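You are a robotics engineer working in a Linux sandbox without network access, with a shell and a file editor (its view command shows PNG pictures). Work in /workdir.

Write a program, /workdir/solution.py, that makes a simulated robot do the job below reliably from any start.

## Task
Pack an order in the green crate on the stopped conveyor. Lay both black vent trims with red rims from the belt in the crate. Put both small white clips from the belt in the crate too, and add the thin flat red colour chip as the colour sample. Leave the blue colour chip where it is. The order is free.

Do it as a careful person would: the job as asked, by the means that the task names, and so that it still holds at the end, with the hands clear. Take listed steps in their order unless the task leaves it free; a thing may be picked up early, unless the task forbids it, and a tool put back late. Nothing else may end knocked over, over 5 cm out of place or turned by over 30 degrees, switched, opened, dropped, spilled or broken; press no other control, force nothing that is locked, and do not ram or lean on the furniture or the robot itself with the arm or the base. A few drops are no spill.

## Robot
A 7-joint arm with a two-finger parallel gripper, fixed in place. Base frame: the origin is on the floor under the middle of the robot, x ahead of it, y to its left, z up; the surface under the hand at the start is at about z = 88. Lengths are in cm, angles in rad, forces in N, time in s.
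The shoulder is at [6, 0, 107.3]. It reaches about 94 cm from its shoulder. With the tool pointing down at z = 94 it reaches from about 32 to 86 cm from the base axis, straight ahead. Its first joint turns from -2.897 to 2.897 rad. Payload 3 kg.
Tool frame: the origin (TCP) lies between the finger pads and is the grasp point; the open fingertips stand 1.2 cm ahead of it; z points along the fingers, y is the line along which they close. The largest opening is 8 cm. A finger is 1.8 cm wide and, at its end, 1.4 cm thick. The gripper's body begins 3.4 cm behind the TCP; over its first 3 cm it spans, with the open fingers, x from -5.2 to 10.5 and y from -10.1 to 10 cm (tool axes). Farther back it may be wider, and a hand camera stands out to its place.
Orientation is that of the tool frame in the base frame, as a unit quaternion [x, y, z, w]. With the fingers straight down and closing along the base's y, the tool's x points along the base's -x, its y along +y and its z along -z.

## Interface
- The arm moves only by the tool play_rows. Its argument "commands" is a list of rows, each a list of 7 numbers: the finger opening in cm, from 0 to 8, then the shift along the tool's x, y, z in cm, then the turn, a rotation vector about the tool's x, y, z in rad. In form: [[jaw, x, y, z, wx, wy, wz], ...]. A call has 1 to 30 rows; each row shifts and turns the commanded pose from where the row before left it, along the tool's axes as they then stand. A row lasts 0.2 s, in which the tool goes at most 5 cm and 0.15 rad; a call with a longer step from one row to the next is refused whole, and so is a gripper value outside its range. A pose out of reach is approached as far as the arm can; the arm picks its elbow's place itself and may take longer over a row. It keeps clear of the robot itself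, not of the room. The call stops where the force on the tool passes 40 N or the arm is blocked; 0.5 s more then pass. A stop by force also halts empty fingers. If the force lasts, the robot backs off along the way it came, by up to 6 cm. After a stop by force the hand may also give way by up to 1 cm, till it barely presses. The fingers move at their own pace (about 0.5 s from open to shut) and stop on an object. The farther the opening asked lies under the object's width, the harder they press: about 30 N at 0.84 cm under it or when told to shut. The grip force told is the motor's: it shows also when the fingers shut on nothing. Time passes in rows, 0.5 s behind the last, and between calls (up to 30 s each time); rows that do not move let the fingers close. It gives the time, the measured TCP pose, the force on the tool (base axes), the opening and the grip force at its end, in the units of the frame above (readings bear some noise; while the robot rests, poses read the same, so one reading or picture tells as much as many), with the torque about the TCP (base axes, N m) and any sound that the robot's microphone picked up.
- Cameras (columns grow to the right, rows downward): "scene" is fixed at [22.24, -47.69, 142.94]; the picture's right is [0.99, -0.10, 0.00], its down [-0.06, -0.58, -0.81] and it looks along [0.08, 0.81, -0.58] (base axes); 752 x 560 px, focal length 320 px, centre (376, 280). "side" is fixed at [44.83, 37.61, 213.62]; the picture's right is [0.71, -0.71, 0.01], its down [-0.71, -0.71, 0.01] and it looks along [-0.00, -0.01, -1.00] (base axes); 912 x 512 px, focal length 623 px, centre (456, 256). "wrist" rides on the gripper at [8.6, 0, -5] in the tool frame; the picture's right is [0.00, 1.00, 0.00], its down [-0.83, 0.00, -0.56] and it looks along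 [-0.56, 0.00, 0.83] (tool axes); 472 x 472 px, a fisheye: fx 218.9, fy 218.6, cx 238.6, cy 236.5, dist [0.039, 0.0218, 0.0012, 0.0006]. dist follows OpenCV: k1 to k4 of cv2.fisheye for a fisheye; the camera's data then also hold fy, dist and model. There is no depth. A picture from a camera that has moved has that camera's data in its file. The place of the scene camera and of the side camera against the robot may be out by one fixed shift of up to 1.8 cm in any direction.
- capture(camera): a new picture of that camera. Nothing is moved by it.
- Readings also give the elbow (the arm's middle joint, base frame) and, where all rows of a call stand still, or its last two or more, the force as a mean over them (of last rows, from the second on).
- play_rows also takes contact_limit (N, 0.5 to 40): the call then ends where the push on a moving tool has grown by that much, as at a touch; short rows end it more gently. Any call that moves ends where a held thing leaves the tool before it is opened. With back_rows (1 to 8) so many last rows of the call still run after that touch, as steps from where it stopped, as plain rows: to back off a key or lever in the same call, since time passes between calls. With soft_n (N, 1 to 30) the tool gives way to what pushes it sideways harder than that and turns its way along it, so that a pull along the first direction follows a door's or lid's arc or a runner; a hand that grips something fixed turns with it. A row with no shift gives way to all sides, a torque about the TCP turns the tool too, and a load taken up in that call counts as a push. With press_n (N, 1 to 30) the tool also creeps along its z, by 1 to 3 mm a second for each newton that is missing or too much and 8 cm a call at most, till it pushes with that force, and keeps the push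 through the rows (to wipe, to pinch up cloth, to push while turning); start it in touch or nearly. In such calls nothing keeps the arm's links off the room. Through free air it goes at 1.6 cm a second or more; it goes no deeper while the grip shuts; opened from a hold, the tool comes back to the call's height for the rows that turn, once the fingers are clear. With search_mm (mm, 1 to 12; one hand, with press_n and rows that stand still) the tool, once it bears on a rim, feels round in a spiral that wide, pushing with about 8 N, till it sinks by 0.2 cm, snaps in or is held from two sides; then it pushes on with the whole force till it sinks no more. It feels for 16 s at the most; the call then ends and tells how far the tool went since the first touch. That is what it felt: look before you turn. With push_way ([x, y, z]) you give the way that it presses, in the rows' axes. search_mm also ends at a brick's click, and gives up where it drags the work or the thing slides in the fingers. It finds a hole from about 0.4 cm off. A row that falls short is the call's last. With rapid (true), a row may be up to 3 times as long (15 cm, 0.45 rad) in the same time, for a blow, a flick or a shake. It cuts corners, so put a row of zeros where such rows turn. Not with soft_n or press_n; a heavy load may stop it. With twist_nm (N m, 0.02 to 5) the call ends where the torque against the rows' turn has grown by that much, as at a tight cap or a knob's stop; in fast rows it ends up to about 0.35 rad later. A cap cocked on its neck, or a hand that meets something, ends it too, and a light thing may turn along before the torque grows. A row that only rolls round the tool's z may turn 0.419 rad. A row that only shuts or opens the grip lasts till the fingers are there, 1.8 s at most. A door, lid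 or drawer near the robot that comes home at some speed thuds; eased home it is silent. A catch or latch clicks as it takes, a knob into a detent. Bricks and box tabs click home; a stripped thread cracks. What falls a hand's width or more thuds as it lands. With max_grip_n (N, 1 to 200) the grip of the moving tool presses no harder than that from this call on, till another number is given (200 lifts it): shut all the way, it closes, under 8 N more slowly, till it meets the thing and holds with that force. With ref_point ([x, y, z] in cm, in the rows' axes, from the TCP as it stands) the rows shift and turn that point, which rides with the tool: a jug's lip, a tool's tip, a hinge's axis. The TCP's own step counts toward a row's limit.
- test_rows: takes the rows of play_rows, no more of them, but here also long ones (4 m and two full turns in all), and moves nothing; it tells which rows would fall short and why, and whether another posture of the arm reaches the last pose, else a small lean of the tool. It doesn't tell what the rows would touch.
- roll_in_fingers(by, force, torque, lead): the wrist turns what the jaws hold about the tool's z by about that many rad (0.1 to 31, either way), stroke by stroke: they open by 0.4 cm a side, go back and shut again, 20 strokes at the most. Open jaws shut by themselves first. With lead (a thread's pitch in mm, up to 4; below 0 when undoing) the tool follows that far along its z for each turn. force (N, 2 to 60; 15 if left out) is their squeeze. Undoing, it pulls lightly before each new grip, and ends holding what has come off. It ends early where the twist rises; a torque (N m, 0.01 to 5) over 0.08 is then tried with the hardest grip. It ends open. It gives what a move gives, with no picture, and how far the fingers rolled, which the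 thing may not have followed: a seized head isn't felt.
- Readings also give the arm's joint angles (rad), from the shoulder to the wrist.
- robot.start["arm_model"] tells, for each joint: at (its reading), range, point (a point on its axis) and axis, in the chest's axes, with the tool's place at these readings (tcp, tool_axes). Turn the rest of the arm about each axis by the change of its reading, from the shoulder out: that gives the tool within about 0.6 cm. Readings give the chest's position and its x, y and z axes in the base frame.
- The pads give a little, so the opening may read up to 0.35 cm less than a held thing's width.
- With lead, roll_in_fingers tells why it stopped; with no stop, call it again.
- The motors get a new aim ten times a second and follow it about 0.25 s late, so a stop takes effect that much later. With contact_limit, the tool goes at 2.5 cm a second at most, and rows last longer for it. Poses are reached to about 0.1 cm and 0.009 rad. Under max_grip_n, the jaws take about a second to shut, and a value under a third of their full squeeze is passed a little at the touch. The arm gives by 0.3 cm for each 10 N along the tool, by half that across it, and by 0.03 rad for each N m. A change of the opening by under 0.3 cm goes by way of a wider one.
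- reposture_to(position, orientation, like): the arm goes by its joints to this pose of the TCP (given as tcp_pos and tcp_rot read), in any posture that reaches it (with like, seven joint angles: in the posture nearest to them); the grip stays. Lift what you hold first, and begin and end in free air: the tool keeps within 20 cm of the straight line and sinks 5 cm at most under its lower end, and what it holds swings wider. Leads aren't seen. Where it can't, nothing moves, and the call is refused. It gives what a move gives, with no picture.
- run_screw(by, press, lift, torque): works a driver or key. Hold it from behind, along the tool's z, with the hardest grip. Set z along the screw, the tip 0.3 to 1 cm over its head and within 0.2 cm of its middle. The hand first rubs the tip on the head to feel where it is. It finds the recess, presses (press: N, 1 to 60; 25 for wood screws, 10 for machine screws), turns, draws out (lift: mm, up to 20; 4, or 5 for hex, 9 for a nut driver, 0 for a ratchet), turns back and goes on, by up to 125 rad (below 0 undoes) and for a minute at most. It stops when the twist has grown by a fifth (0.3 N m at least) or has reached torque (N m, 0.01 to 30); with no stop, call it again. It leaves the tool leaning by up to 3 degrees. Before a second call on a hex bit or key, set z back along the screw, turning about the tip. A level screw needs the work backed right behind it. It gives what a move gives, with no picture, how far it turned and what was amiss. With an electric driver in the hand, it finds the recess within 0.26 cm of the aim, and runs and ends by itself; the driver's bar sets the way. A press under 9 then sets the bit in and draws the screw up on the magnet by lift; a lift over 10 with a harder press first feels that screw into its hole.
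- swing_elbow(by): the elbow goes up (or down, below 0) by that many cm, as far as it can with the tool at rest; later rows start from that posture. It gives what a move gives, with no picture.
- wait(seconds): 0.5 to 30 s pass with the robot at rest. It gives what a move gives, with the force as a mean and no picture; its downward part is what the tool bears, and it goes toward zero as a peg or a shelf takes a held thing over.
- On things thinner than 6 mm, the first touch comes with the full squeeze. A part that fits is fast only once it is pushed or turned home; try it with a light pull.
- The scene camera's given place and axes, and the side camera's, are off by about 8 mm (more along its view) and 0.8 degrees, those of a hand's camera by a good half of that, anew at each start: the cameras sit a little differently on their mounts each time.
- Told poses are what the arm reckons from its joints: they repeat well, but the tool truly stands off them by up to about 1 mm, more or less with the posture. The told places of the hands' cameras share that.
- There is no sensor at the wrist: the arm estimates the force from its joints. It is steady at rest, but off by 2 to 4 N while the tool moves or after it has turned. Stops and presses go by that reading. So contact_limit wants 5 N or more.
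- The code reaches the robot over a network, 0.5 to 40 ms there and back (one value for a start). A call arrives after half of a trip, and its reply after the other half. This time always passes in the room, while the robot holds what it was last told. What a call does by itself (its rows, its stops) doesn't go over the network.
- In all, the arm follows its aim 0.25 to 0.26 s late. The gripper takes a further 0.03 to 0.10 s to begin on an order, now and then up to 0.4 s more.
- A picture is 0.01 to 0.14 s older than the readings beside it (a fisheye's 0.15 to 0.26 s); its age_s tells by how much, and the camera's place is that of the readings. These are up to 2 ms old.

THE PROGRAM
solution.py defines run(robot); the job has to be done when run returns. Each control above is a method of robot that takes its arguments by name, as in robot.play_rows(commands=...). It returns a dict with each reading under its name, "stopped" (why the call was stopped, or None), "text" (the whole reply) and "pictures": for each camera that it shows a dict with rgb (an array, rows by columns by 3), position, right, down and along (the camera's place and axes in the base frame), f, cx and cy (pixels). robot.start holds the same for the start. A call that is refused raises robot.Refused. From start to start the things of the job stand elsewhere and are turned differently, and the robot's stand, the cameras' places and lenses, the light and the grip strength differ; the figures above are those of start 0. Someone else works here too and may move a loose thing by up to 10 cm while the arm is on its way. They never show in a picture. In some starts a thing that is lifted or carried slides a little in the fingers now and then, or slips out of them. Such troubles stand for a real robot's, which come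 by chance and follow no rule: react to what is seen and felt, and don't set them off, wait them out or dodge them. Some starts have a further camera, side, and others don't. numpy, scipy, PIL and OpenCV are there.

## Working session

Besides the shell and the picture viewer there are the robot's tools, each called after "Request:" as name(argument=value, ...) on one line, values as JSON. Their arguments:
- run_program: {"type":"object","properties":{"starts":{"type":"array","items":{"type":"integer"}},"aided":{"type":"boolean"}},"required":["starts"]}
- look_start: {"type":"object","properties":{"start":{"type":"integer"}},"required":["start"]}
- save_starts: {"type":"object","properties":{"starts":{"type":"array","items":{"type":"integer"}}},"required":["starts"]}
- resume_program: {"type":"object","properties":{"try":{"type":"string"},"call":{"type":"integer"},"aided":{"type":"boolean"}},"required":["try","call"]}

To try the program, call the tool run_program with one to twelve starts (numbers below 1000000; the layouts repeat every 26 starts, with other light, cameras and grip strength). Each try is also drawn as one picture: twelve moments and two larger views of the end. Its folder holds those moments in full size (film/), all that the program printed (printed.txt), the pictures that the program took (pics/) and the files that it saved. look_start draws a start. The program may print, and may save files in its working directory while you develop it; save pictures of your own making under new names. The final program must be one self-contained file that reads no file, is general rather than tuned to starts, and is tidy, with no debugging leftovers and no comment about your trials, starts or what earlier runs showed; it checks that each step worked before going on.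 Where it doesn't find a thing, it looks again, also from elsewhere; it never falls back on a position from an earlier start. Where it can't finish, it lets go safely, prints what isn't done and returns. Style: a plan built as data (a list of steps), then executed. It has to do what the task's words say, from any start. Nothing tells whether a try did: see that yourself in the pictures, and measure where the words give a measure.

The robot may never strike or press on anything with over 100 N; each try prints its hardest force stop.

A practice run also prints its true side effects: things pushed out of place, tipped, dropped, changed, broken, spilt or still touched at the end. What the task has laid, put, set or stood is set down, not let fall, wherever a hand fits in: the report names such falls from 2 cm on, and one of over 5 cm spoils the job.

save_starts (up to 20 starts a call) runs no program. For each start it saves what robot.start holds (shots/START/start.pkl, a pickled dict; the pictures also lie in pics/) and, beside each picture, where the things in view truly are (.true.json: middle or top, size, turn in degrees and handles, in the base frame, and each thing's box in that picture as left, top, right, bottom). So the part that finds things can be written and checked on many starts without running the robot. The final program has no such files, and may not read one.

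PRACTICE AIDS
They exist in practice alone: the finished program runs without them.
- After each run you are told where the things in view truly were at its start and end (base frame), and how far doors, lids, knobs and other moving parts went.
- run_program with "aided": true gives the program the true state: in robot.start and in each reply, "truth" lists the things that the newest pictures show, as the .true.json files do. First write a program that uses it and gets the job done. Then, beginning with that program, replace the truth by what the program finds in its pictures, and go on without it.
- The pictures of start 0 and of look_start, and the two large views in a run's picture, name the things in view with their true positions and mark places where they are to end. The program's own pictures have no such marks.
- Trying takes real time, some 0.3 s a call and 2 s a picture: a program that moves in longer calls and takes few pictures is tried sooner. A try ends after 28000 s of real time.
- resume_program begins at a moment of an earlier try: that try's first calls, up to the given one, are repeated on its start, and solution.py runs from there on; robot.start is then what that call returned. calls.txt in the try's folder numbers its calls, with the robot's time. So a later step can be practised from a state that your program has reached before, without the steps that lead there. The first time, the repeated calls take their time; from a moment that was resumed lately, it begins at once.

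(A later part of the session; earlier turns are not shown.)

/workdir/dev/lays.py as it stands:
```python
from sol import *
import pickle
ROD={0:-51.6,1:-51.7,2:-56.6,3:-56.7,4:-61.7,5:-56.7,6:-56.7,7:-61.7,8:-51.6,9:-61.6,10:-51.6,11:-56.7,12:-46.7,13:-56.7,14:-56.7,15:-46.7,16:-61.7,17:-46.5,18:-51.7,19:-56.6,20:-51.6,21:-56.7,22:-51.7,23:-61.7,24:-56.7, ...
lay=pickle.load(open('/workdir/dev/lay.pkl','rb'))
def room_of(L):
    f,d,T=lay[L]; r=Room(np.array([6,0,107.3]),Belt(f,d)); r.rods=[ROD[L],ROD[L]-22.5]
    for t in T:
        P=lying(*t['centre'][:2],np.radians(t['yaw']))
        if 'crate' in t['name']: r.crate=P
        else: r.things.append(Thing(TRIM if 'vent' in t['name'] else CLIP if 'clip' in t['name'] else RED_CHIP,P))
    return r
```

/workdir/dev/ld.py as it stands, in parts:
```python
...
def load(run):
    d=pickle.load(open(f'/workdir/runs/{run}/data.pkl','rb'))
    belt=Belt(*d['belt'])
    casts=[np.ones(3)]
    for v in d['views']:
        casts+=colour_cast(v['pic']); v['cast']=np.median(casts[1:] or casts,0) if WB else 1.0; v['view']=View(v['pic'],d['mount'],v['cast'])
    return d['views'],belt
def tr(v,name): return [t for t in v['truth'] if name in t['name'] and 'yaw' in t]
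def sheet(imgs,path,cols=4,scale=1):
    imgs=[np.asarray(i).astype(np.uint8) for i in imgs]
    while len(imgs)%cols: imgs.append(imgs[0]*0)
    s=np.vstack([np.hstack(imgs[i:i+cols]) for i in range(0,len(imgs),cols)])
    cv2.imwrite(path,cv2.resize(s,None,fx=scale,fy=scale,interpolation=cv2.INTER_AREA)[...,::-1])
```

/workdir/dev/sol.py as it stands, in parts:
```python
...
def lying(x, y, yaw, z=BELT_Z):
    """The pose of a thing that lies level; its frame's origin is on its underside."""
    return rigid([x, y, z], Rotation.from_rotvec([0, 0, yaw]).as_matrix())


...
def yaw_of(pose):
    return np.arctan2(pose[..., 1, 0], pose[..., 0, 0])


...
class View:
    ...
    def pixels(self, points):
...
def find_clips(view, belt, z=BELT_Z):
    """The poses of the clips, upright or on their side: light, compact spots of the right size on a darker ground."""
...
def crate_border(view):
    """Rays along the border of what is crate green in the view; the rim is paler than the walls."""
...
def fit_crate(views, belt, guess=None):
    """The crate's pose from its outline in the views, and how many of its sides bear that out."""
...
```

```bash
cd /workdir; grep -E '^(##|!!|   at|   ->|>> (lay|drag|haul|take |locate|note_loss|check|pack|make_up|push|draw))' runs/032_start213/log.txt | cut -c1-200; grep -n "stopped\|force" runs/032_start213/log.txt | head
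```

```text
>> draw_crate_out cpu21 0
>> pack cpu21 white clip 2 0
>> take cpu21 white clip[49.72 34.23] None
!! trouble take the arm was stopped (stopped in row 11: the held thing left the tool)
>> note_loss cpu22
>> pack cpu23 white clip 2 1
>> take cpu23 white clip[51.02 35.46] None
## DROP ('clip', 0, -2.351266753133684) tcp [22.3   3.63] load [22.34  3.56]
!! trouble pack test drop
>> note_loss cpu27
>> pack cpu28 white clip 2 2
>> take cpu28 white clip[41.71  2.38] None
>> haul cpu28 Haul(outward=np.float64(1.6667788817116747), length=-4.5)
   -> 1.0
!! trouble take the arm was stopped (stopped in row 2: the force on the tool passed its limit at 40 N (the readings are from after the stop))
>> lay cpu30 m2.29 [40.75  6.22 89.83  1.57  0.  ] 7
>> pack cpu30 white clip 2 3
>> take cpu30 white clip[40.74  6.62] None
>> lay cpu33 m1.52 [ 53.42 -10.1   89.95   4.81   0.  ] 2.8
!! trouble lay the arm was stopped (stopped in row 10: the held thing left the tool)
>> note_loss cpu33
>> pack cpu34 white clip 2 4
>> take cpu34 white clip[40.84  6.1 ] None
!! trouble take the arm was stopped (stopped in row 14: the held thing left the tool)
>> note_loss cpu35
>> pack cpu36 white clip 2 5
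>> take cpu37 white clip[41.56  2.49] None
>> lay cpu40 m1.32 [ 55.72 -33.49  90.1    1.67   0.  ] 2.8
   at True [ 55.55 -33.48  88.4 ] crate [-11.94  -1.69] yaw 0 tilt 0 False
>> take cpu40 white clip[42.96 63.4 ] None
!! trouble take the arm was stopped (stopped in row 14: the held thing left the tool)
>> note_loss cpu41
>> pack cpu42 white clip 2 6
>> take cpu43 white clip[44.53 63.3 ] None
## DROP ('clip', 1, 3) tcp [1.17 0.34] load [1.11 0.2 ]
!! trouble pack test drop
>> note_loss cpu46
>> pack cpu47 white clip 2 7
>> locate cpu47 white clip[ 52.47 -20.9 ]
   at True [ 53.52 -20.8   88.4 ] crate [ 0.9  -0.77] yaw 0 tilt 0 False
>> take cpu47 white clip[ 53.52 -20.8 ] None
   -> 0.0
   at True [ 53.67 -20.78  88.4 ] crate [ 0.91 -0.91] yaw 0 tilt 0 True
>> lay cpu50 m0.82 [ 51.51 -33.34  90.     1.66   0.  ] 2.8
   at True [ 51.42 -33.19  88.4 ] crate [-11.35   2.46] yaw 0 tilt 0 False
>> pack cpu51 red chip 1 0
>> take cpu51 red chip[42.99 33.34] None
## DROP ('chip', 0, 4) tcp [ 2.97 -0.69] load [ 2.96 -0.55]
!! trouble pack test drop
>> note_loss cpu54
>> pack cpu55 red chip 1 1
>> locate cpu55 red chip[ 53.08 -18.57]
   at True [ 53.35 -18.67  88.4 ] crate [ 3.26 -0.62] yaw 94 tilt 0 False
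>> take cpu55 red chip[ 53.35 -18.67] None
   -> 0.0
   at True [ 53.18 -18.5   88.4 ] crate [ 3.45 -0.46] yaw 94 tilt 0 True
>> lay cpu57 m1.10 [ 60.6  -25.49  89.6    3.23   0.  ] 2.8
   at True [ 60.56 -25.47  88.4 ] crate [-4.39 -7.32] yaw 96 tilt 0 False
>> draw_crate_out cpu57 0
>> pack cpu58 vent trim 2 0
>> take cpu59 vent trim[46.3  18.73]
   -> 0.16
>> lay cpu61 m1.39 [ 57.67 -27.96  90.25   3.3    0.  ] 2.8
   at True [ 55.29 -17.56  88.57] crate [ 3.84 -2.93] yaw 5 tilt 0 False
>> take cpu64 vent trim[55.71 49.34]
!! trouble take the vent trim has slipped
>> note_loss cpu65
>> pack cpu66 vent trim 2 1
>> take cpu67 vent trim[61.48 48.46]
   -> 0.93
>> lay cpu68 m1.56 [ 50.49 -17.06  93.08   4.75   0.  ] 2.8
   at True [ 55.7  -17.84  90.62] crate [ 3.63 -3.28] yaw -2 tilt 0 False
>> check_crate cpu70 0
>> make_up cpu70 0
>> pack cpu70 white clip 2 0
>> pack cpu70 red chip 1 0
>> pack cpu70 vent trim 2 0
>> push_crate_back cpu70 0
52:31 play_ 16  t70 [49.71, 34.13, 99.47] F [0.7, 0.1, 1.2] gap 0.0 19.9 q [-0.   0.1  0.7  2.1 -0.1  0.9  0.7] stopped in row 11: the held thing left the tool; the commanded pose is now the measured one | time: 69.9 tcp_pos: [49.71, 34.13, 99.47] tcp_rot: [-0.043, 0.999, -0.001, 0.001] wrist_force: [0.7, 0.1, 1.2] wrist_torque: [-0.14, 0.13, -0.23] finger_gap: 0.0 grasp_force: 19.9 joint angles: [-0.031, 0.143, 0.709, 2.138, -0.122, 0.899, 0.663] elbow: [16.81, 4.98, 137.72] joints allow a turn about the tool's z of: [1.396, -4.887] chest position: [-0.05, -0.01, 107.31] chest axes: [[1.0, 0.0, 0.0 
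53:!! trouble take the arm was stopped (stopped in row 11: the held thing left the tool)
122:69 play_ 16  t140 [41.92, 1.99, 90.2] F [1.0, -0.1, 0.3] gap 1.87 23.6 q [-0.2 -0.2  0.3  2.8 -0.2  0.5  1.8] stopped in row 2: the force on the tool passed its limit at 40 N (the readings are from after the stop); the commanded pose is now the measured one | time: 140.1 tcp_pos: [41.92, 1.99, 90.2] tcp_rot: [0.672, 0.734, -0.066, 0.073] wrist_force: [1.0, -0.1, 0.3] wrist_torque: [-0.15, 0.26, 0.28] finger_gap: 1.87 grasp_force: 23.6 joint angles: [-0.201, -0.237, 0.321, 2.84, -0.241, 0.545, 1.799] elbow: [6.71, 2.49, 139.91] joints allow a turn about the tool's z of: [1.222, -6.109] chest position: [-0.01, 0.01, 107.31] chest axes: [[1.0, 0.0, 0.0002 
123:!! trouble take the arm was stopped (stopped in row 2: the force on the tool passed its limit at 40 N (the readings are from after the stop))
131:75 play_ 22 5.5 t162 [40.69, 6.17, 90.22] F [-0.2, 0.2, 2.0] gap 1.87 23.2 q [-0.1 -0.3  0.3  2.9  0.1  0.5  1.7] stopped in row 6: the force on the tool changed by as much as was asked; the commanded pose now lies on the row's line, as far along as the tool got | time: 161.7 tcp_pos: [40.69, 6.17, 90.22] tcp_rot: [0.708, 0.706, -0.001, 0.001] wrist_force: [-0.2, 0.2, 2.0] wrist_torque: [0.0, 0.16, 0.06] finger_gap: 1.87 grasp_force: 23.2 joint angles: [-0.054, -0.262, 0.262, 2.868, 0.127, 0.532, 1.662] elbow: [5.57, 2.22, 139.9] joints allow a turn about the tool's z of: [1.047, -6.109] chest position: [0.0, 0.01, 107.31] chest axes: [[1.0, 0.0, 0.0], [0.0 
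154:88 play_ 22  t187 [42.43, 2.56, 106.07] F [-0.8, 0.0, -2.5] gap 0.0 19.7 q [ 0.  -0.6  0.   2.6  0.   1.1  1. ] stopped in row 10: the held thing left the tool; the commanded pose is now the measured one | time: 187.2 tcp_pos: [42.43, 2.56, 106.07] tcp_rot: [0.451, 0.893, 0.001, 0.0] wrist_force: [-0.8, 0.0, -2.5] wrist_torque: [0.12, -0.14, 0.16] finger_gap: 0.0 grasp_force: 19.7 joint angles: [0.045, -0.56, 0.023, 2.644, 0.017, 1.056, 0.991] elbow: [-3.79, -0.21, 138.41] joints allow a turn about the tool's z of: [2.094, -5.585] chest position: [0.02, -0.0, 107.31] chest axes: [[1.0, 0.0, -0.0001] 
155:!! trouble lay the arm was stopped (stopped in row 10: the held thing left the tool)
180:101 play_ 16  t209 [40.83, 5.85, 102.24] F [-2.6, -0.2, -0.3] gap 0.0 20.1 q [ 0.1 -0.6  0.1  2.7  0.1  1.   1.6] stopped in row 14: the held thing left the tool; the commanded pose is now the measured one | time: 208.7 tcp_pos: [40.83, 5.85, 102.24] tcp_rot: [0.672, 0.741, -0.001, -0.001] wrist_force: [-2.6, -0.2, -0.3] wrist_torque: [-0.26, -0.08, 0.09] finger_gap: 0.0 grasp_force: 20.1 joint angles: [0.073, -0.552, 0.094, 2.74, 0.059, 0.955, 1.592] elbow: [-3.59, 0.1, 138.49] joints allow a turn about the tool's z of: [1.222, -6.109] chest position: [0.01, 0.01, 107.31] chest axes: [[1.0, 0.0, -0.0 
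181:!! trouble take the arm was stopped (stopped in row 14: the held thing left the tool)
214:120 play_ 19 5.5 t255 [55.68, -33.46, 90.3] F [-1.1, -1.4, 0.4] gap 0.96 25.9 q [-0.1  0.4 -0.5  2.   0.3  0.8  0.7] stopped in row 19: the force on the tool changed by as much as was asked; the commanded pose now lies on the row's line, as far along as the tool got | time: 255.1 tcp_pos: [55.68, -33.46, 90.3] tcp_rot: [0.671, 0.741, 0.0, 0.001] wrist_force: [-1.1, -1.4, 0.4] wrist_torque: [0.18, -0.17, -0.12] finger_gap: 0.96 grasp_force: 25.9 joint angles: [-0.103, 0.421, -0.508, 2.026, 0.293, 0.763, 0.684] elbow: [25.01, -6.02, 133.18] joints allow a turn about the tool's z of: [1.745, -5.061] chest position: [0.0, 0.01, 107.31] chest axes: [[1.0, 0.0, 0.0], 
```

```bash
cd /workdir; sed -n 108,135p runs/032_start213/log.txt | cut -c1-220; echo; for s in 210 214; do echo == $s; grep -E '^(##|!!|   at|   ->|   crate|>> (lay|drag|haul|take |locate|note_loss|check|pack|make_up|push|draw))' runs/032_start$s/log.txt | cut -c1-160 | uniq | head -90; done
```

```text
   crate [ 52.79 -21.78] 95.5
   -> 1.0
>> make_room cpu29 white clip[41.71  2.38] 0.9348956020885502
61 play_ 2  t128 [54.33, -22.91, 124.95] F [0.9, 2.9, -0.1] gap 4.96 0.0 q [-0.6 -0.1  0.1  1.7  0.   1.5 -0. ]   
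>> sight cpu29 white clip[41.71  2.38] [ 41.39   5.65 106.     1.67  -0.2 ]
62 play_ 12  t131 [41.29, 5.55, 105.95] F [-0.3, 0.3, 0.8] gap 4.96 0.1 q [-0.5 -0.7  0.7  2.6  0.3  1.1  1.4]   
63 swing 0  t132 [41.29, 5.59, 105.92] F [-0.7, 1.4, 1.2] gap 4.96 0.1 q [-0.  -0.6  0.3  2.7 -0.1  1.1  1.7]   
64 capture 17 [('clip', [41.6, 2.1, 88.7], -50.0, 110), ('crate', [52.7, -21.7, 94.0], -84.0, 0), ('clip', [43.0, 63.2, 89.1], -90.0, 0), ('chip', [42.9, 33.4, 88.1], 91.0, 0), ('trim', [55.8, 48.8, 89.0], -93.0, 0), ('t
>> notice cpu29
   things [('vent ', 46.33, 18.6, 93.3), ('vent ', 55.89, 49.09, -93.5), ('red c', 42.94, 33.53, 89.2), ('blue ', 59.07, 68.25, 91.0), ('white', 41.91, 1.91, 0.0), ('white', 42.96, 63.4, 0.0)]
65 play_ 1  t134 [41.59, 5.13, 106.07] F [0.3, 0.5, 0.7] gap 4.96 0.2 q [-0.1 -0.6  0.3  2.7 -0.1  1.1  1.7]   
66 play_ 8  t136 [41.84, 2.54, 92.74] F [0.0, 0.8, 0.6] gap 4.96 0.0 q [-0.2 -0.3  0.3  2.8 -0.2  0.6  1.8]   
67 play_ 7 9 t138 [41.92, 1.87, 89.71] F [0.0, 0.3, 1.2] gap 4.96 0.0 q [-0.2 -0.2  0.3  2.8 -0.3  0.5  1.8]   
68 play_ 2  t139 [41.93, 1.88, 89.87] F [-0.5, -0.5, 5.3] gap 2.27 25.6 q [-0.2 -0.2  0.3  2.8 -0.3  0.5  1.8]   
69 play_ 16  t140 [41.92, 1.99, 90.2] F [1.0, -0.1, 0.3] gap 1.87 23.6 q [-0.2 -0.2  0.3  2.8 -0.2  0.5  1.8] stopped in row 2: the force on the tool passed its limit at 40 N (the readings are from after the stop); the c
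!! trouble take the arm was stopped (stopped in row 2: the force on the tool passed its limit at 40 N (the readings are from after the stop))
70 play_ 16  t144 [41.72, 5.14, 106.06] F [0.1, -0.2, -0.1] gap 1.88 23.5 q [-0.1 -0.6  0.3  2.6 -0.1  1.1  1.7]   
>> lay cpu30 m2.29 [40.75  6.22 89.83  1.57  0.  ] 7
71 play_ 6  t146 [40.67, 6.23, 106.09] F [0.5, -0.6, -0.8] gap 1.88 23.4 q [-0.  -0.6  0.2  2.7  0.1  1.1  1.6]   
>> set_down cpu30 7
72 play_ 19 9 t150 [40.67, 6.22, 96.76] F [-0.2, -0.8, 0.1] gap 1.87 23.3 q [-0.  -0.5  0.2  2.8  0.1  0.8  1.6]   
73 play_ 22 5.5 t155 [40.68, 6.27, 93.66] F [-0.5, 1.4, 1.0] gap 1.87 23.3 q [-0.  -0.4  0.2  2.8  0.1  0.7  1.7]   
74 play_ 22 5.5 t160 [40.68, 6.2, 90.71] F [0.8, 0.2, -1.5] gap 1.87 23.3 q [-0.1 -0.3  0.3  2.9  0.1  0.6  1.7]   
75 play_ 22 5.5 t162 [40.69, 6.17, 90.22] F [-0.2, 0.2, 2.0] gap 1.87 23.2 q [-0.1 -0.3  0.3  2.9  0.1  0.5  1.7] stopped in row 6: the force on the tool changed by as much as was asked; the commanded pose now lies on th
76 play_ 2  t163 [40.69, 6.17, 90.21] F [0.0, -0.1, 1.3] gap 2.38 0.1 q [-0.1 -0.3  0.3  2.9  0.1  0.5  1.7]   
77 play_ 9  t165 [40.67, 6.19, 106.14] F [-0.1, -0.2, 1.6] gap 2.38 0.0 q [-0.  -0.6  0.2  2.7  0.1  1.1  1.6]   
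>> pack cpu30 white clip 2 3
>> look_at_crate cpu30 3

== 210
   crate [ 50.29 -49.79] 96.4
   crate [ 50.45 -50.15] 96.4
>> draw_crate_out cpu21 0
>> pack cpu22 white clip 2 0
>> take cpu22 white clip[38.64 -7.24] None
## DROP ('clip', 0, -2.25012699525611) tcp [22.14  2.2 ] load [22.13  2.15]
!! trouble pack test drop
>> note_loss cpu25
>> pack cpu26 white clip 2 1
>> take cpu26 white clip[ 45.62 -28.09] None
>> haul cpu26 Haul(outward=np.float64(1.6824721445242787), length=-4.5)
   crate [ 50.68 -52.6 ] 96.0
   crate [ 50.79 -54.48] 95.8
   -> 1.0
>> lay cpu35 m0.72 [ 51.9  -41.7   89.97   4.81   0.  ] 2.8
   crate [ 50.82 -54.46] 95.5
   at True [ 51.33 -41.63  88.4 ] crate [12.72 -1.73] yaw 0 tilt 0 False
>> take cpu35 white clip[69.32 -4.92] None
!! trouble take the white clip is no longer there
>> pack cpu37 white clip 2 2
   crate [ 51.9  -65.72] 96.1
>> take cpu38 white clip[43.2 20.1] None
>> lay cpu41 m-1.65 [ 49.3  -52.73  90.06   4.82   0.  ] 2.8
!! trouble lay there is no room for the white clip
>> lay cpu41 m3.27 [43.59 20.31 89.66  4.71  0.  ] 7
>> pack cpu41 white clip 2 3
   crate [ 50.96 -54.6 ] 95.6
>> take cpu42 white clip[43.58 20.32] None
## DROP ('clip', 1, 37) tcp [43.71 -1.02] load [43.66 -1.13]
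!! trouble pack test drop
>> note_loss cpu49
>> pack cpu50 white clip 2 4
>> locate cpu50 white clip[ 47.84 -11.03]
   crate [ 50.73 -54.38] 95.8
!! trouble locate the fallen white clip is not seen
>> pack cpu50 white clip 2 5
>> locate cpu50 white clip[ 47.84 -11.03]
   crate [ 50.73 -54.38] 95.8
   at True [ 52.   -10.32  90.  ] crate [43.7  -5.73] yaw 0 tilt 0 False
>> take cpu51 white clip[ 52.   -10.32] None
   at True [ 52.   -10.32  90.  ] crate [43.7  -5.73] yaw 0 tilt 0 False
!! trouble take the white clip is no longer there
>> pack cpu51 white clip 2 6
>> locate cpu51 white clip[ 52.   -10.32]
   crate [ 50.9  -54.29] 95.7
!! trouble locate the fallen white clip is not seen
>> pack cpu52 white clip 2 7
>> locate cpu52 white clip[ 52.   -10.32]
   crate [ 50.9  -54.29] 95.7
!! trouble locate the fallen white clip is not seen
>> pack cpu53 white clip 2 8
>> locate cpu53 white clip[ 52.   -10.32]
   crate [ 50.9  -54.29] 95.7
   at True [ 52.08 -10.48  90.  ] crate [43.48 -5.53] yaw 0 tilt 0 False
>> take cpu53 white clip[ 52.08 -10.48] None
   at True [ 52.08 -10.48  90.  ] crate [43.48 -5.53] yaw 0 tilt 0 False
   at True [ 52.23 -10.27  90.  ] crate [43.67 -5.7 ] yaw 0 tilt 0 True
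!! trouble take the fingers missed the white clip
>> pack cpu54 white clip 2 9
>> pack cpu54 red chip 1 0
>> take cpu54 red chip[48.78  1.9 ] None
## DROP ('chip', 0, -1.7757796717656977) tcp [21.81  0.14] load [21.81  0.12]
!! trouble pack test drop
>> note_loss cpu57
>> pack cpu58 red chip 1 1
>> take cpu58 red chip[ 56.42 -29.64] None
>> haul cpu58 Haul(outward=np.float64(1.670519836867754), length=-4.5)
   crate [ 51.4  -58.49] 95.7
   -> 1.0
>> lay cpu61 m0.08 [ 53.67 -51.03  89.67   1.54   0.  ] 2.8
!! trouble lay there is no room for the red chip
>> lay cpu61 m2.85 [ 55.38 -26.5   89.27   1.57   0.  ] 7
>> pack cpu62 red chip 1 2
>> take cpu62 red chip[ 55.38 -29.13] None
>> lay cpu65 m0.01 [ 48.24 -50.96  89.64   1.67   0.  ] 2.8
!! trouble lay there is no room for the red chip
>> lay cpu65 m1.89 [ 55.38 -28.5   89.24   1.57   0.  ] 7
>> pack cpu65 red chip 1 3
>> take cpu65 red chip[ 55.39 -28.51] None
>> lay cpu68 m0.00 [ 48.24 -50.96  89.62   1.67   0.  ] 2.8
!! trouble lay there is no room for the red chip
>> lay cpu68 m1.97 [ 55.38 -28.5   89.22   1.57   0.  ] 7
>> pack cpu68 red chip 1 4
>> take cpu68 red chip[ 55.35 -28.43] None
>> lay cpu71 m0.01 [ 48.24 -50.96  89.64   1.67   0.  ] 2.8
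!! trouble lay there is no room for the red chip
>> lay cpu71 m2.01 [ 55.38 -28.5   89.24   1.57   0.  ] 7
>> pack cpu71 red chip 1 5
>> take cpu71 red chip[ 55.31 -28.48] None
>> lay cpu74 m0.01 [ 48.24 -50.96  89.63   1.67   0.  ] 2.8
== 214
   crate [ 43.02 -57.78] 56.5
   crate [ 43.21 -58.13] 56.3
>> draw_crate_out cpu21 0
>> take cpu29 vent trim[ 33.96 -13.57]
!! trouble take the arm was stopped (stopped in row 5: the force on the tool changed by as much as was asked)
>> draw_crate_out cpu30 1
>> take cpu38 vent trim[ 34.04 -13.55]
   -> 0.16
>> lay cpu40 m4.06 [ 46.75 -12.68  89.85   1.57   0.  ] 2.8
>> haul cpu41 Haul(outward=np.float64(0.9831781415483247), length=np.float64(13.750963496275649))
   crate [ 50.88 -46.69] 56.4
>> pack cpu41 white clip 2 0
>> take cpu41 white clip[41.05  2.77] None
## DROP ('clip', 0, -2.3731965573681366) tcp [15.89 17.26] load [15.76 17.31]
!! trouble pack test drop
>> note_loss cpu45
>> pack cpu46 white clip 2 1
>> take cpu46 white clip[ 45.13 -23.7 ] None
>> haul cpu46 Haul(outward=np.float64(0.9838710434942676), length=-7)
   crate [ 47.05 -52.36] 56.5
   -> 1.0
>> lay cpu55 m1.33 [ 55.18 -43.35  90.16   4.13   0.  ] 2.8
   crate [ 47.09 -52.33] 56.3
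   at True [ 54.83 -43.62  88.4 ] crate [11.54 -1.59] yaw 0 tilt 0 False
>> take cpu56 white clip[41.13 35.24] None
## DROP ('clip', 1, 43) tcp [41.3  29.57] load [41.34 29.57]
!! trouble pack test drop
>> note_loss cpu63
>> pack cpu64 white clip 2 2
   crate [ 38.08 -66.26] 55.9
>> take cpu65 white clip[44.47 -1.88] None
>> lay cpu69 m-2.65 [ 42.99 -53.64  90.05   4.12   0.  ] 2.8
!! trouble lay there is no room for the white clip
>> lay cpu70 m1.59 [43.75 -0.26 89.65  3.14  0.  ] 7
!! trouble lay the arm was stopped (stopped in row 20: the held thing left the tool)
>> note_loss cpu70
>> pack cpu71 white clip 2 4
   crate [ 47.21 -52.44] 56.9
>> take cpu71 white clip[35.75  8.69] None
!! trouble take the arm was stopped (stopped in row 9: the held thing left the tool)
>> note_loss cpu72
>> pack cpu73 white clip 2 5
   crate [ 47.27 -52.38] 56.4
>> take cpu74 white clip[36.89  5.43] None
!! trouble take the arm was stopped (stopped in row 10: the held thing left the tool)
>> note_loss cpu75
>> pack cpu76 white clip 2 6
   crate [ 47.14 -52.45] 56.4
>> take cpu77 white clip[39.25  7.13] None
>> lay cpu84 m0.78 [ 51.46 -41.63  90.     4.     0.  ] 2.8
   crate [ 47.13 -52.39] 56.5
   at True [ 51.29 -41.67  88.4 ] crate [11.24  2.45] yaw 0 tilt 0 False
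>> pack cpu85 red chip 1 0
>> take cpu85 red chip[34.77  7.32] None
## DROP ('chip', 0, 18) tcp [19.38 19.91] load [19.44 19.82]
!! trouble pack test drop
>> note_loss cpu87
>> pack cpu88 red chip 1 1
>> take cpu88 red chip[ 41.36 -24.93] None
>> lay cpu91 m1.10 [ 44.11 -43.91  89.6    5.7    0.  ] 2.8
   crate [ 47.16 -52.37] 56.6
   at True [ 46.34 -45.46  88.4 ] crate [5.31 4.49] yaw 56 tilt 0 False
>> draw_crate_out cpu91 0
>> pack cpu94 vent trim 2 0
>> take cpu98 vent trim[ 36.6  -12.33]
   -> 0.18
>> lay cpu99 m1.29 [ 49.29 -45.87  90.25   5.64   0.  ] 2.8
   crate [ 47.15 -52.36] 56.6
   at True [ 42.95 -53.75  89.62] crate [-3.48  2.74] yaw -35 tilt 0 False
>> take cpu105 vent trim[40.64 23.17]
!! trouble take the arm was stopped (stopped in row 10: the held thing left the tool)
>> note_loss cpu106
>> pack cpu107 vent trim 2 1
>> take cpu110 vent trim[41.14 22.93]
   -> 0.26
>> lay cpu111 m1.41 [ 48.79 -45.53  93.45   5.7    0.  ] 2.8
   crate [ 47.2  -52.32] 56.5
   at True [ 42.8  -53.85  91.13] crate [-3.71  2.82] yaw -31 tilt 0 False
>> check_crate cpu114 0
>> make_up cpu114 0
>> pack cpu114 white clip 2 0
>> pack cpu114 red chip 1 0
>> pack cpu114 vent trim 2 0
>> push_crate_back cpu114 0
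   crate [ 47.16 -52.34] 56.6
   crate [ 50.46 -47.06] 56.3
   crate [ 50.5  -47.04] 56.3
   crate [ 43.31 -58.05] 56.5
```

```bash
cd /workdir/dev; cat ld.py t_sheet.py; grep -n -B6 "crate \[ 51.9  -65.72\]" ../runs/032_start210/log.txt | cut -c1-150;  grep -n -B6 "crate \[ 38.08 -66.26\]" ../runs/032_start214/log.txt | cut -c1-150
```

```text
from sol import *
import pickle,os
WB=not os.environ.get('NOWB')
def load(run):
    d=pickle.load(open(f'/workdir/runs/{run}/data.pkl','rb'))
    belt=Belt(*d['belt'])
    casts=[np.ones(3)]
    for v in d['views']:
        casts+=colour_cast(v['pic']); v['cast']=np.median(casts[1:] or casts,0) if WB else 1.0; v['view']=View(v['pic'],d['mount'],v['cast'])
    return d['views'],belt
def tr(v,name): return [t for t in v['truth'] if name in t['name'] and 'yaw' in t]
def sheet(imgs,path,cols=4,scale=1):
    imgs=[np.asarray(i).astype(np.uint8) for i in imgs]
    while len(imgs)%cols: imgs.append(imgs[0]*0)
    s=np.vstack([np.hstack(imgs[i:i+cols]) for i in range(0,len(imgs),cols)])
    cv2.imwrite(path,cv2.resize(s,None,fx=scale,fy=scale,interpolation=cv2.INTER_AREA)[...,::-1])
import sys; from ld import *
run=sys.argv[1]; V,belt=load(run)
idx=[int(a) for a in sys.argv[2:]]
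imgs=[]
for i in idx:
    im=V[i]['pic']['rgb'].copy(); cv2.putText(im,f"{i} n{V[i]['n']}",(5,20),0,0.7,(255,255,0),2); imgs.append(im)
    print(i,V[i]['n'],V[i]['step'],np.round(V[i]['p'],1),[(t['name'].split()[-1],t['centre'],t['yaw'],t['tilt']) for t in V[i]['truth'] or [] if 'yaw' in t and 'centre' in t and ('vent' in t['name'] or 'crate' in t['name'])])
sheet(imgs,'/workdir/dev/s.png',cols=min(4,len(imgs)),scale=0.75 if len(imgs)>2 else 1)
136-!! trouble take the white clip is no longer there
137->> pack cpu37 white clip 2 2
138->> look_at_crate cpu37 2
139-77 play_ 16  t179 [47.07, -57.93, 125.15] F [3.5, 3.6, -2.8] gap 4.96 0.1 q [-0.6  0.5 -0.5  1.   0.3  1.5 -0.1]   
140-78 capture 19 [('clip', [51.4, -41.5, 89.5], 173.0, 0), ('crate', [50.9, -54.5, 94.0], 96.0, 0), ('clip', [43.1, 20.0, 89.1], -129.0, 0), ('chip',
141->> notice_crate cpu37
142:   crate [ 51.9  -65.72] 96.1
198-   things [('vent ', 36.45, -12.42, -88.5), ('vent ', 40.95, 22.93, -94.0), ('red c', 34.78, 7.21, 21.1), ('blue ', 44.19, 42.25, 91.5), ('white',
199->> pack cpu64 white clip 2 2
200->> look_at_crate cpu64 2
201-114 play_ 15  t299 [44.87, -57.29, 124.97] F [2.0, -3.3, -1.9] gap 5.0 0.1 q [-0.6  0.4 -0.5  1.1  0.2  1.5 -0.1]   
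202-115 capture 24 [('clip', [55.0, -43.7, 89.5], -31.0, 0), ('crate', [47.3, -52.4, 94.0], -124.0, 0), ('clip', [44.6, -1.9, 89.1], -66.0, 0), ('chip
203->> notice_crate cpu64
204:   crate [ 38.08 -66.26] 55.9
```

```bash
cd /workdir/dev; cat > t_x.py <<'E'
from ld import *
imgs=[]
for run,i in (('032_start210',19),('032_start214',24)):
    V,belt=load(run); v=V[i]['view']; t=tr(V[i],'crate')[0]
    g=lying(*t['centre'][:2],np.radians(t['yaw']))
    c,s=fit_crate([v],belt,g); print(run,c[:2,3],np.degrees(yaw_of(c)),s,t['centre'],t['yaw'])
    im=np.clip(v.rgb,0,255).astype(np.uint8).copy()
    r=crate_border(v)
    for p in v.pixels(v.place+r*20): cv2.circle(im,tuple(int(a) for a in p),1,(255,0,255),-1)
    imgs.append(im)
sheet(imgs,'s.png',2,1.4)
E
python3 t_x.py
```

```text
032_start210 [ 50.79149239 -55.01901419] 95.92491503660793 3 [50.9, -54.5, 94.0] 96.0
032_start214 [ 47.39613857 -52.31334606] -123.74989442697435 4 [47.3, -52.4, 94.0] -124.0
```

View /workdir/dev/s.png

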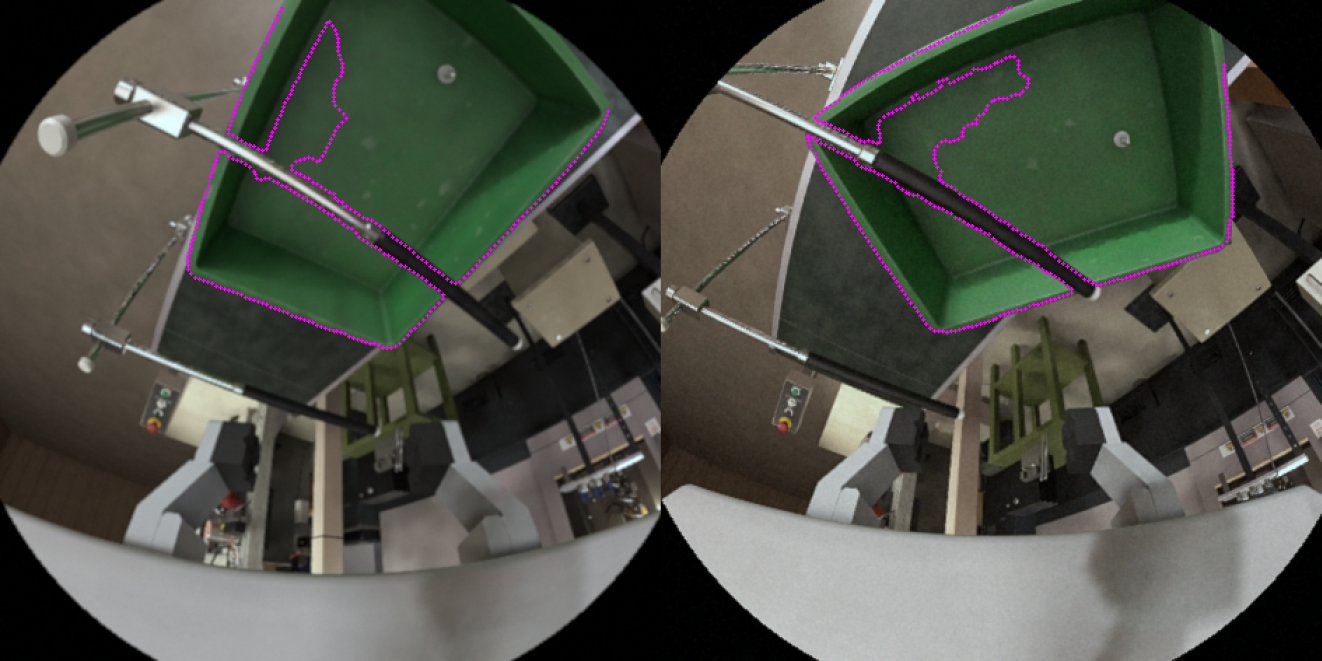

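```bash
cd /workdir/dev; ls ../runs/032_start210; cat > t_x.py <<'E'
from ld import *
V,belt=load('032_start210'); imgs=[]
for i,v in enumerate(V):
    if v['step'] in('locate','sight','note_loss') and 22<=i<=33:
        c=[t for t in tr(v,'clip') if abs(t['centre'][1]+10)<6]
        print(i,v['n'],v['step'],v['p'],[(t['centre'],t['tilt']) for t in c],[(t['centre'],t['yaw']) for t in tr(v,'trim')][:1])
        if c:
            u=v['view'].pixels(c[0]['centre']).astype(int); im=np.pad(v['pic']['rgb'],((60,60),(60,60),(0,0)))[u[1]:u[1]+120,u[0]:u[0]+120]
            imgs.append(cv2.resize(im,None,fx=2.5,fy=2.5,interpolation=cv2.INTER_CUBIC))
            print('   ',[[np.round(p[:2,3],1).tolist() for p in find_clips(v['view'],belt,z)] for z in (88,89,90)])
sheet(imgs,'s.png',4)
E
python3 t_x.py; cat reg0.txt
```

```text
calls.txt
data.pkl
film
film.png
log.txt
pics
printed.txt
solution.py
22 99 sight [43.63, 20.34, 106.01] [] [([51.4, -41.5, 89.5], 173.0)]
23 110 note_loss [49.79, -11.53, 125.06] [([53.0, -10.2, 89.5], 129)] [([51.4, -41.5, 89.5], 173.0)]
    [[], [], []]
24 111 locate [49.79, -11.53, 125.06] [([53.0, -10.2, 89.5], 129)] [([51.4, -41.5, 89.5], 173.0)]
    [[], [], []]
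25 113 locate [44.59, -6.63, 124.96] [([53.0, -10.2, 89.5], 129)] [([51.4, -41.5, 89.5], 173.0)]
    [[[52.8, -10.6], [59.8, 21.8]], [[52.4, -10.5]], [[52.0, -10.3]]]
26 116 sight [51.92, -10.29, 105.91] [([53.0, -10.2, 89.5], 129)] [([51.4, -41.5, 89.5], 173.0)]
    [[[50.9, -16.6]], [], []]
27 118 sight [53.97, -10.71, 114.06] [([53.0, -10.2, 89.5], 129)] [([51.4, -41.5, 89.5], 173.0)]
    [[], [], []]
28 120 locate [54.64, -21.06, 125.06] [([53.0, -10.2, 89.5], 129)] [([51.4, -41.5, 89.5], 173.0)]
    [[[58.6, -8.1]], [], []]
29 122 locate [61.94, 0.0, 124.94] [([53.0, -10.2, 89.5], 129)] [([51.4, -41.5, 89.5], 173.0)]
    [[[52.3, -10.7]], [[53.1, -10.3]], [[52.4, -10.2]]]
30 124 locate [53.95, -10.84, 124.95] [([53.0, -10.2, 89.5], 129)] [([51.4, -41.5, 89.5], 173.0)]
    [[[52.4, -10.6]], [[52.3, -10.5]], [[52.1, -10.5]]]
31 127 sight [52.13, -10.53, 106.04] [([53.0, -10.2, 89.5], 129)] [([51.4, -41.5, 89.5], 173.0)]
    [[], [], []]
32 129 sight [54.02, -10.91, 114.0] [([53.0, -10.2, 89.5], 129)] [([51.4, -41.5, 89.5], 173.0)]
    [[[52.7, -10.4]], [[52.4, -10.3]], [[52.2, -10.3]]]
33 138 sight [48.87, 1.92, 106.04] [([53.2, -10.1, 90.1], 98)] [([51.4, -41.5, 89.5], 173.0)]
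    [[], [[53.3, -10.9]], [[52.8, -10.1]]]
017_start138 ['SURVEY the crate is not clearly seen']
```

View /workdir/dev/s.png

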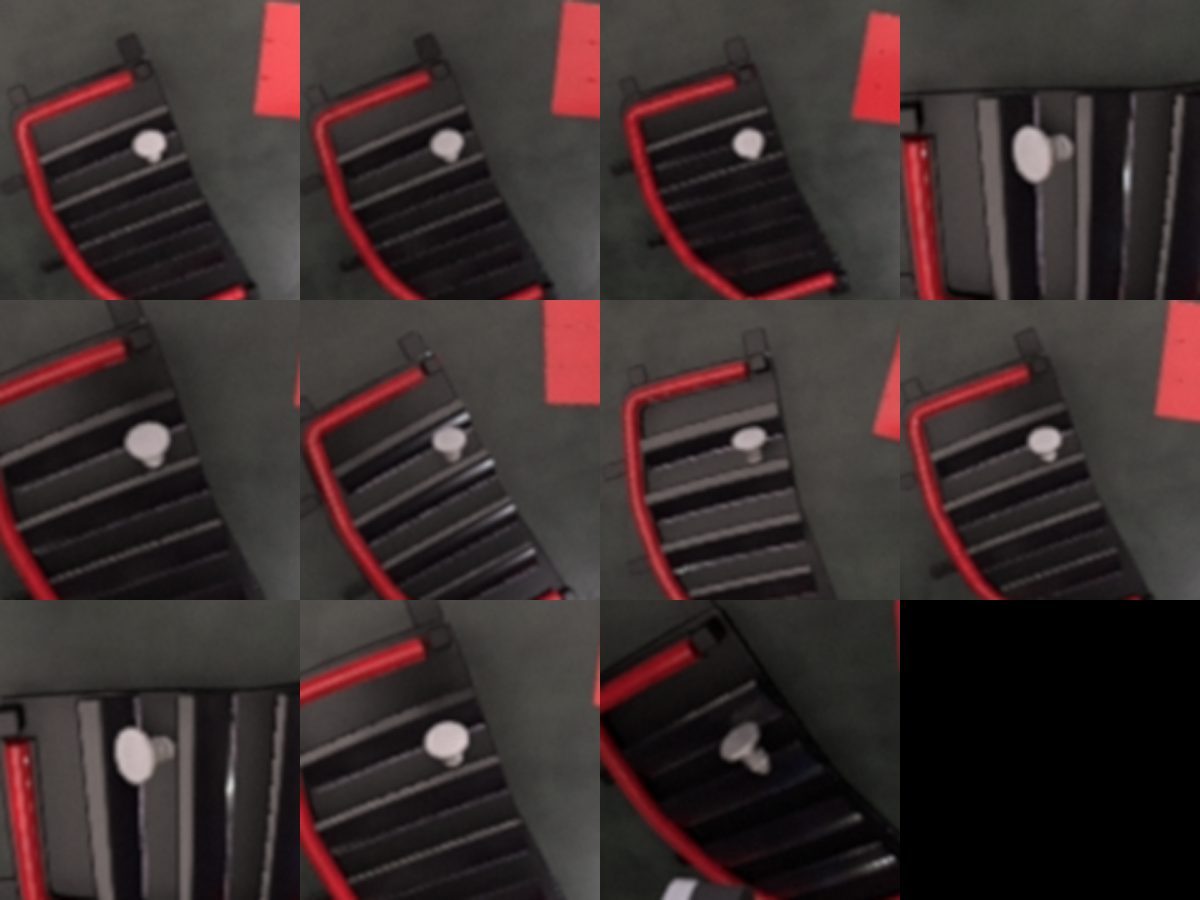

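```bash
cd /workdir/dev; cat t_clipf.py; echo ------; cat t_clipall.py; echo -----; cat t_clipg.py; cat reg0.txt
```

```text
from ld import *
from lays import ROD
import glob,sys,pickle
from multiprocessing import Pool
def cands(view,belt,z):
    cell=0.15
    light, seen, grid = belt_map(view, 75 * np.log(view.rgb.min(-1) / 10 + 1), belt, z + 0.4, cell)
    light = cv2.GaussianBlur(light, (0, 0), 0.8)
    rise = (light - cv2.medianBlur(light.astype(np.uint8), 45)) / 75
    rise[~belt.holds(grid, 0.7)] = 0
    peak = cv2.dilate(rise, np.ones((17, 17), np.uint8))
    spots = cv2.morphologyEx((rise > np.maximum(0.4 * peak, 0.1)).astype(np.uint8), cv2.MORPH_CLOSE, np.ones((3, 3)))
    whole= cv2.erode(seen.astype(np.uint8), np.ones((9, 9), np.uint8))
    for columns, rows in map(np.transpose, blobs(spots, 0.6/cell**2)):
        hull = cv2.convexHull(grid[rows, columns].astype(np.float32))
        (narrow, wide), moments = np.sort(cv2.minAreaRect(hull)[1]), cv2.moments(hull)
        if not .7<narrow<3.2 or wide>5 or not whole[rows,columns].all(): continue
        middle = np.array([moments["m10"], moments["m01"]]) / moments["m00"]
        slant = np.linalg.norm(middle - view.place[:2]) / (view.place[2] - z)
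        if slant>1.2: continue
        inner=view.sample(view.rgb,at_height(grid[rows,columns],z+.4)[None])[0][0]
        outer=view.sample(view.rgb,at_height(middle+2.2*heading(np.arange(24)*np.pi/12),z+.4)[None])[0][0]
        c=np.percentile(inner,70,axis=0); g=np.percentile(outer.min(-1),60); gp=np.median(1-outer[:,[0,2]].max(1)/(outer[:,1]+1))
        yield middle,[narrow,wide,len(rows)*cell**2,len(rows)*cell**2/moments['m00'],slant,c.min(),c.min()/c.max(),g,gp,rise[rows,columns].max()]
def one(run):
    V,belt=load(run); out=[]; L=int(run.split('start')[1])%26
    for i,v in enumerate(V):
        if not v['truth'] or v['step'] in ('sag','calibrate') or v['gap']<2: continue
        w=v['view']; C=tr(v,'clip'); cr=tr(v,'green crate')
        if not cr: continue
        room=Room(np.zeros(3),belt,lying(*cr[0]['centre'][:2],np.radians(cr[0]['yaw'])),[ROD[L],ROD[L]-22.5],[Thing(TRIM,lying(*t['centre'][:2],np.radians(t['yaw']))) for t in tr(v,'vent')])
        for m,f in cands(w,belt,88.2):
            inside=room.outside_crate(m)<0
            if not room.is_credible(Thing(CLIP,lying(*m,0,88+.4*inside)),w): continue
            d=[np.linalg.norm(m-t['centre'][:2]) for t in C]+[9]; k=int(np.argmin(d))
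            lab=(2 if C[k]['tilt']>20 else 1) if d[k]<1.3 else 0 if d[k]>2.5 else -1
            out.append((lab,inside,*f,min([t.outside(m) for t in room.things]+[9]),room.outside_crate(m),int(run[-3:]),i))
    return out
if __name__=='__main__':
    runs=[d.split('/')[-2] for d in sorted(glob.glob('/workdir/runs/03[02]_start*/data.pkl')+glob.glob('/workdir/runs/029_start*/data.pkl')+glob.glob('/workdir/runs/018_start*/data.pkl'))]
    with Pool(2) as P: R=np.array(sum(P.map(one,runs),[]))
    np.save('clipf.npy',R)
------
# every aided view of a clip: found or not
from ld import *
import glob,sys,pickle
from multiprocessing import Pool
def one(run):
    V,belt=load(run); out=[]; fp=[]
    for i,v in enumerate(V):
        if not v['truth'] or v['step'] in ('sag','calibrate'): continue
        w=v['view']; C=tr(v,'clip'); F={z:[p[:2,3] for p in find_clips(w,belt,z)] for z in (88.0,88.4)}
        cr=tr(v,'green crate'); room=Room(np.zeros(3),belt,lying(*cr[0]['centre'][:2],np.radians(cr[0]['yaw'])) if cr else lying(500,0,0))
        for t in C:
            c=np.array(t['centre'])
            if c[2]>90 or np.linalg.norm(c[:2]-w.place[:2])>0.6*(w.place[2]-88) or not w.sample(w.rgb,c[None,None]+[[[-2,0,0],[2,0,0],[0,2,0],[0,-2,0]]])[1].all(): continue
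            z=88.4 if room.outside_crate(c)<0 else 88.0; e=min([np.linalg.norm(f-c[:2]) for f in F[z]]+[9])
            u=w.pixels(c).round().astype(int); crop=cv2.getRectSubPix(np.clip(w.rgb,0,255).astype(np.uint8),(40,40),tuple(map(float,u)))
            out.append((run,i,z,t['tilt'],e,crop))
        for z in F:
            for f in F[z]:
                if (room.outside_crate(f)<0)==(z>88) and min([np.linalg.norm(f-t['centre'][:2]) for t in C]+[9])>2:
                    fp.append((run,i,z,0,0,cv2.getRectSubPix(np.clip(w.rgb,0,255).astype(np.uint8),(40,40),tuple(map(float,w.pixels(at_height(f,z+.4)))))))
    return out,fp
if __name__=='__main__':
    runs=[d.split('/')[-2] for d in sorted(glob.glob('/workdir/runs/03[0-9]_start*/data.pkl')+glob.glob('/workdir/runs/029_start*/data.pkl'))]
    with Pool(2) as P: R=P.map(one,runs)
    O=sum([r[0] for r in R],[]); FP=sum([r[1] for r in R],[])
    for z in (88,88.4):
        for side in (0,1):
            e=np.array([o[4] for o in O if o[2]==z and (o[3]>20)==side]); print(z,'side' if side else 'up',len(e),'missed',(e>1.5).sum(),np.percentile(e[e<1.5],[50,90]).round(2) if (e<1.5).any() else '')
    print('false',len(FP),[(f[0][-3:],f[1],f[2]) for f in FP][:20])
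    M=[o for o in O if o[4]>1.5]; M=M[::max(1,len(M)//28)][:28]; print([(o[0][-3:],o[1],o[3]) for o in M])
    sheet([cv2.resize(o[5],None,fx=2.5,fy=2.5,interpolation=cv2.INTER_CUBIC) for o in M+FP[:8]],'s.png',12)
-----
import numpy as np
np.set_printoptions(precision=2,suppress=True,linewidth=200)
R=np.load('clipf.npy'); lab,ins,narrow,wide,area,fill,slant,cmin,grey,g,gp,rise,td,cd,run,i=R.T
for rr,gg,aa,ab in ((.5,.83,1.3,1.9),(.55,.85,1.3,1.9),(.45,.85,1.2,1.7),(.6,.85,1.3,1.9)):
    ok=(rise>np.where(ins,rr,rr+.1))&(grey>gg)&(area>np.where(ins,aa,ab))&(narrow>1.0)&(narrow<2.7)&(wide<3+1.2*slant)&(fill>.62)
    print(rr,gg,aa,ab,[(int(s),int(l),int((ok&(lab==l)&(ins==s)).sum()),int(((lab==l)&(ins==s)).sum())) for s in (0,1) for l in (1,2,0)])
    if rr==.5: F=R[ok&(lab==0)]
print('in narrow wide area fill slant cmin grey ground gpur rise trimd crated run i'); print(F[:30,1:])
017_start138 ['SURVEY the crate is not clearly seen']
```

```bash
cd /workdir/dev; sleep 200; cat reg0.txt; for d in ../runs/0*; do [ -f $d/data.pkl ] && echo -n "$(basename $d) "; done | wc -w; ps aux | grep t_reg | head -3
```

```text
017_start138 ['SURVEY the crate is not clearly seen']
031_start1004 ['white clip 1']
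81
```

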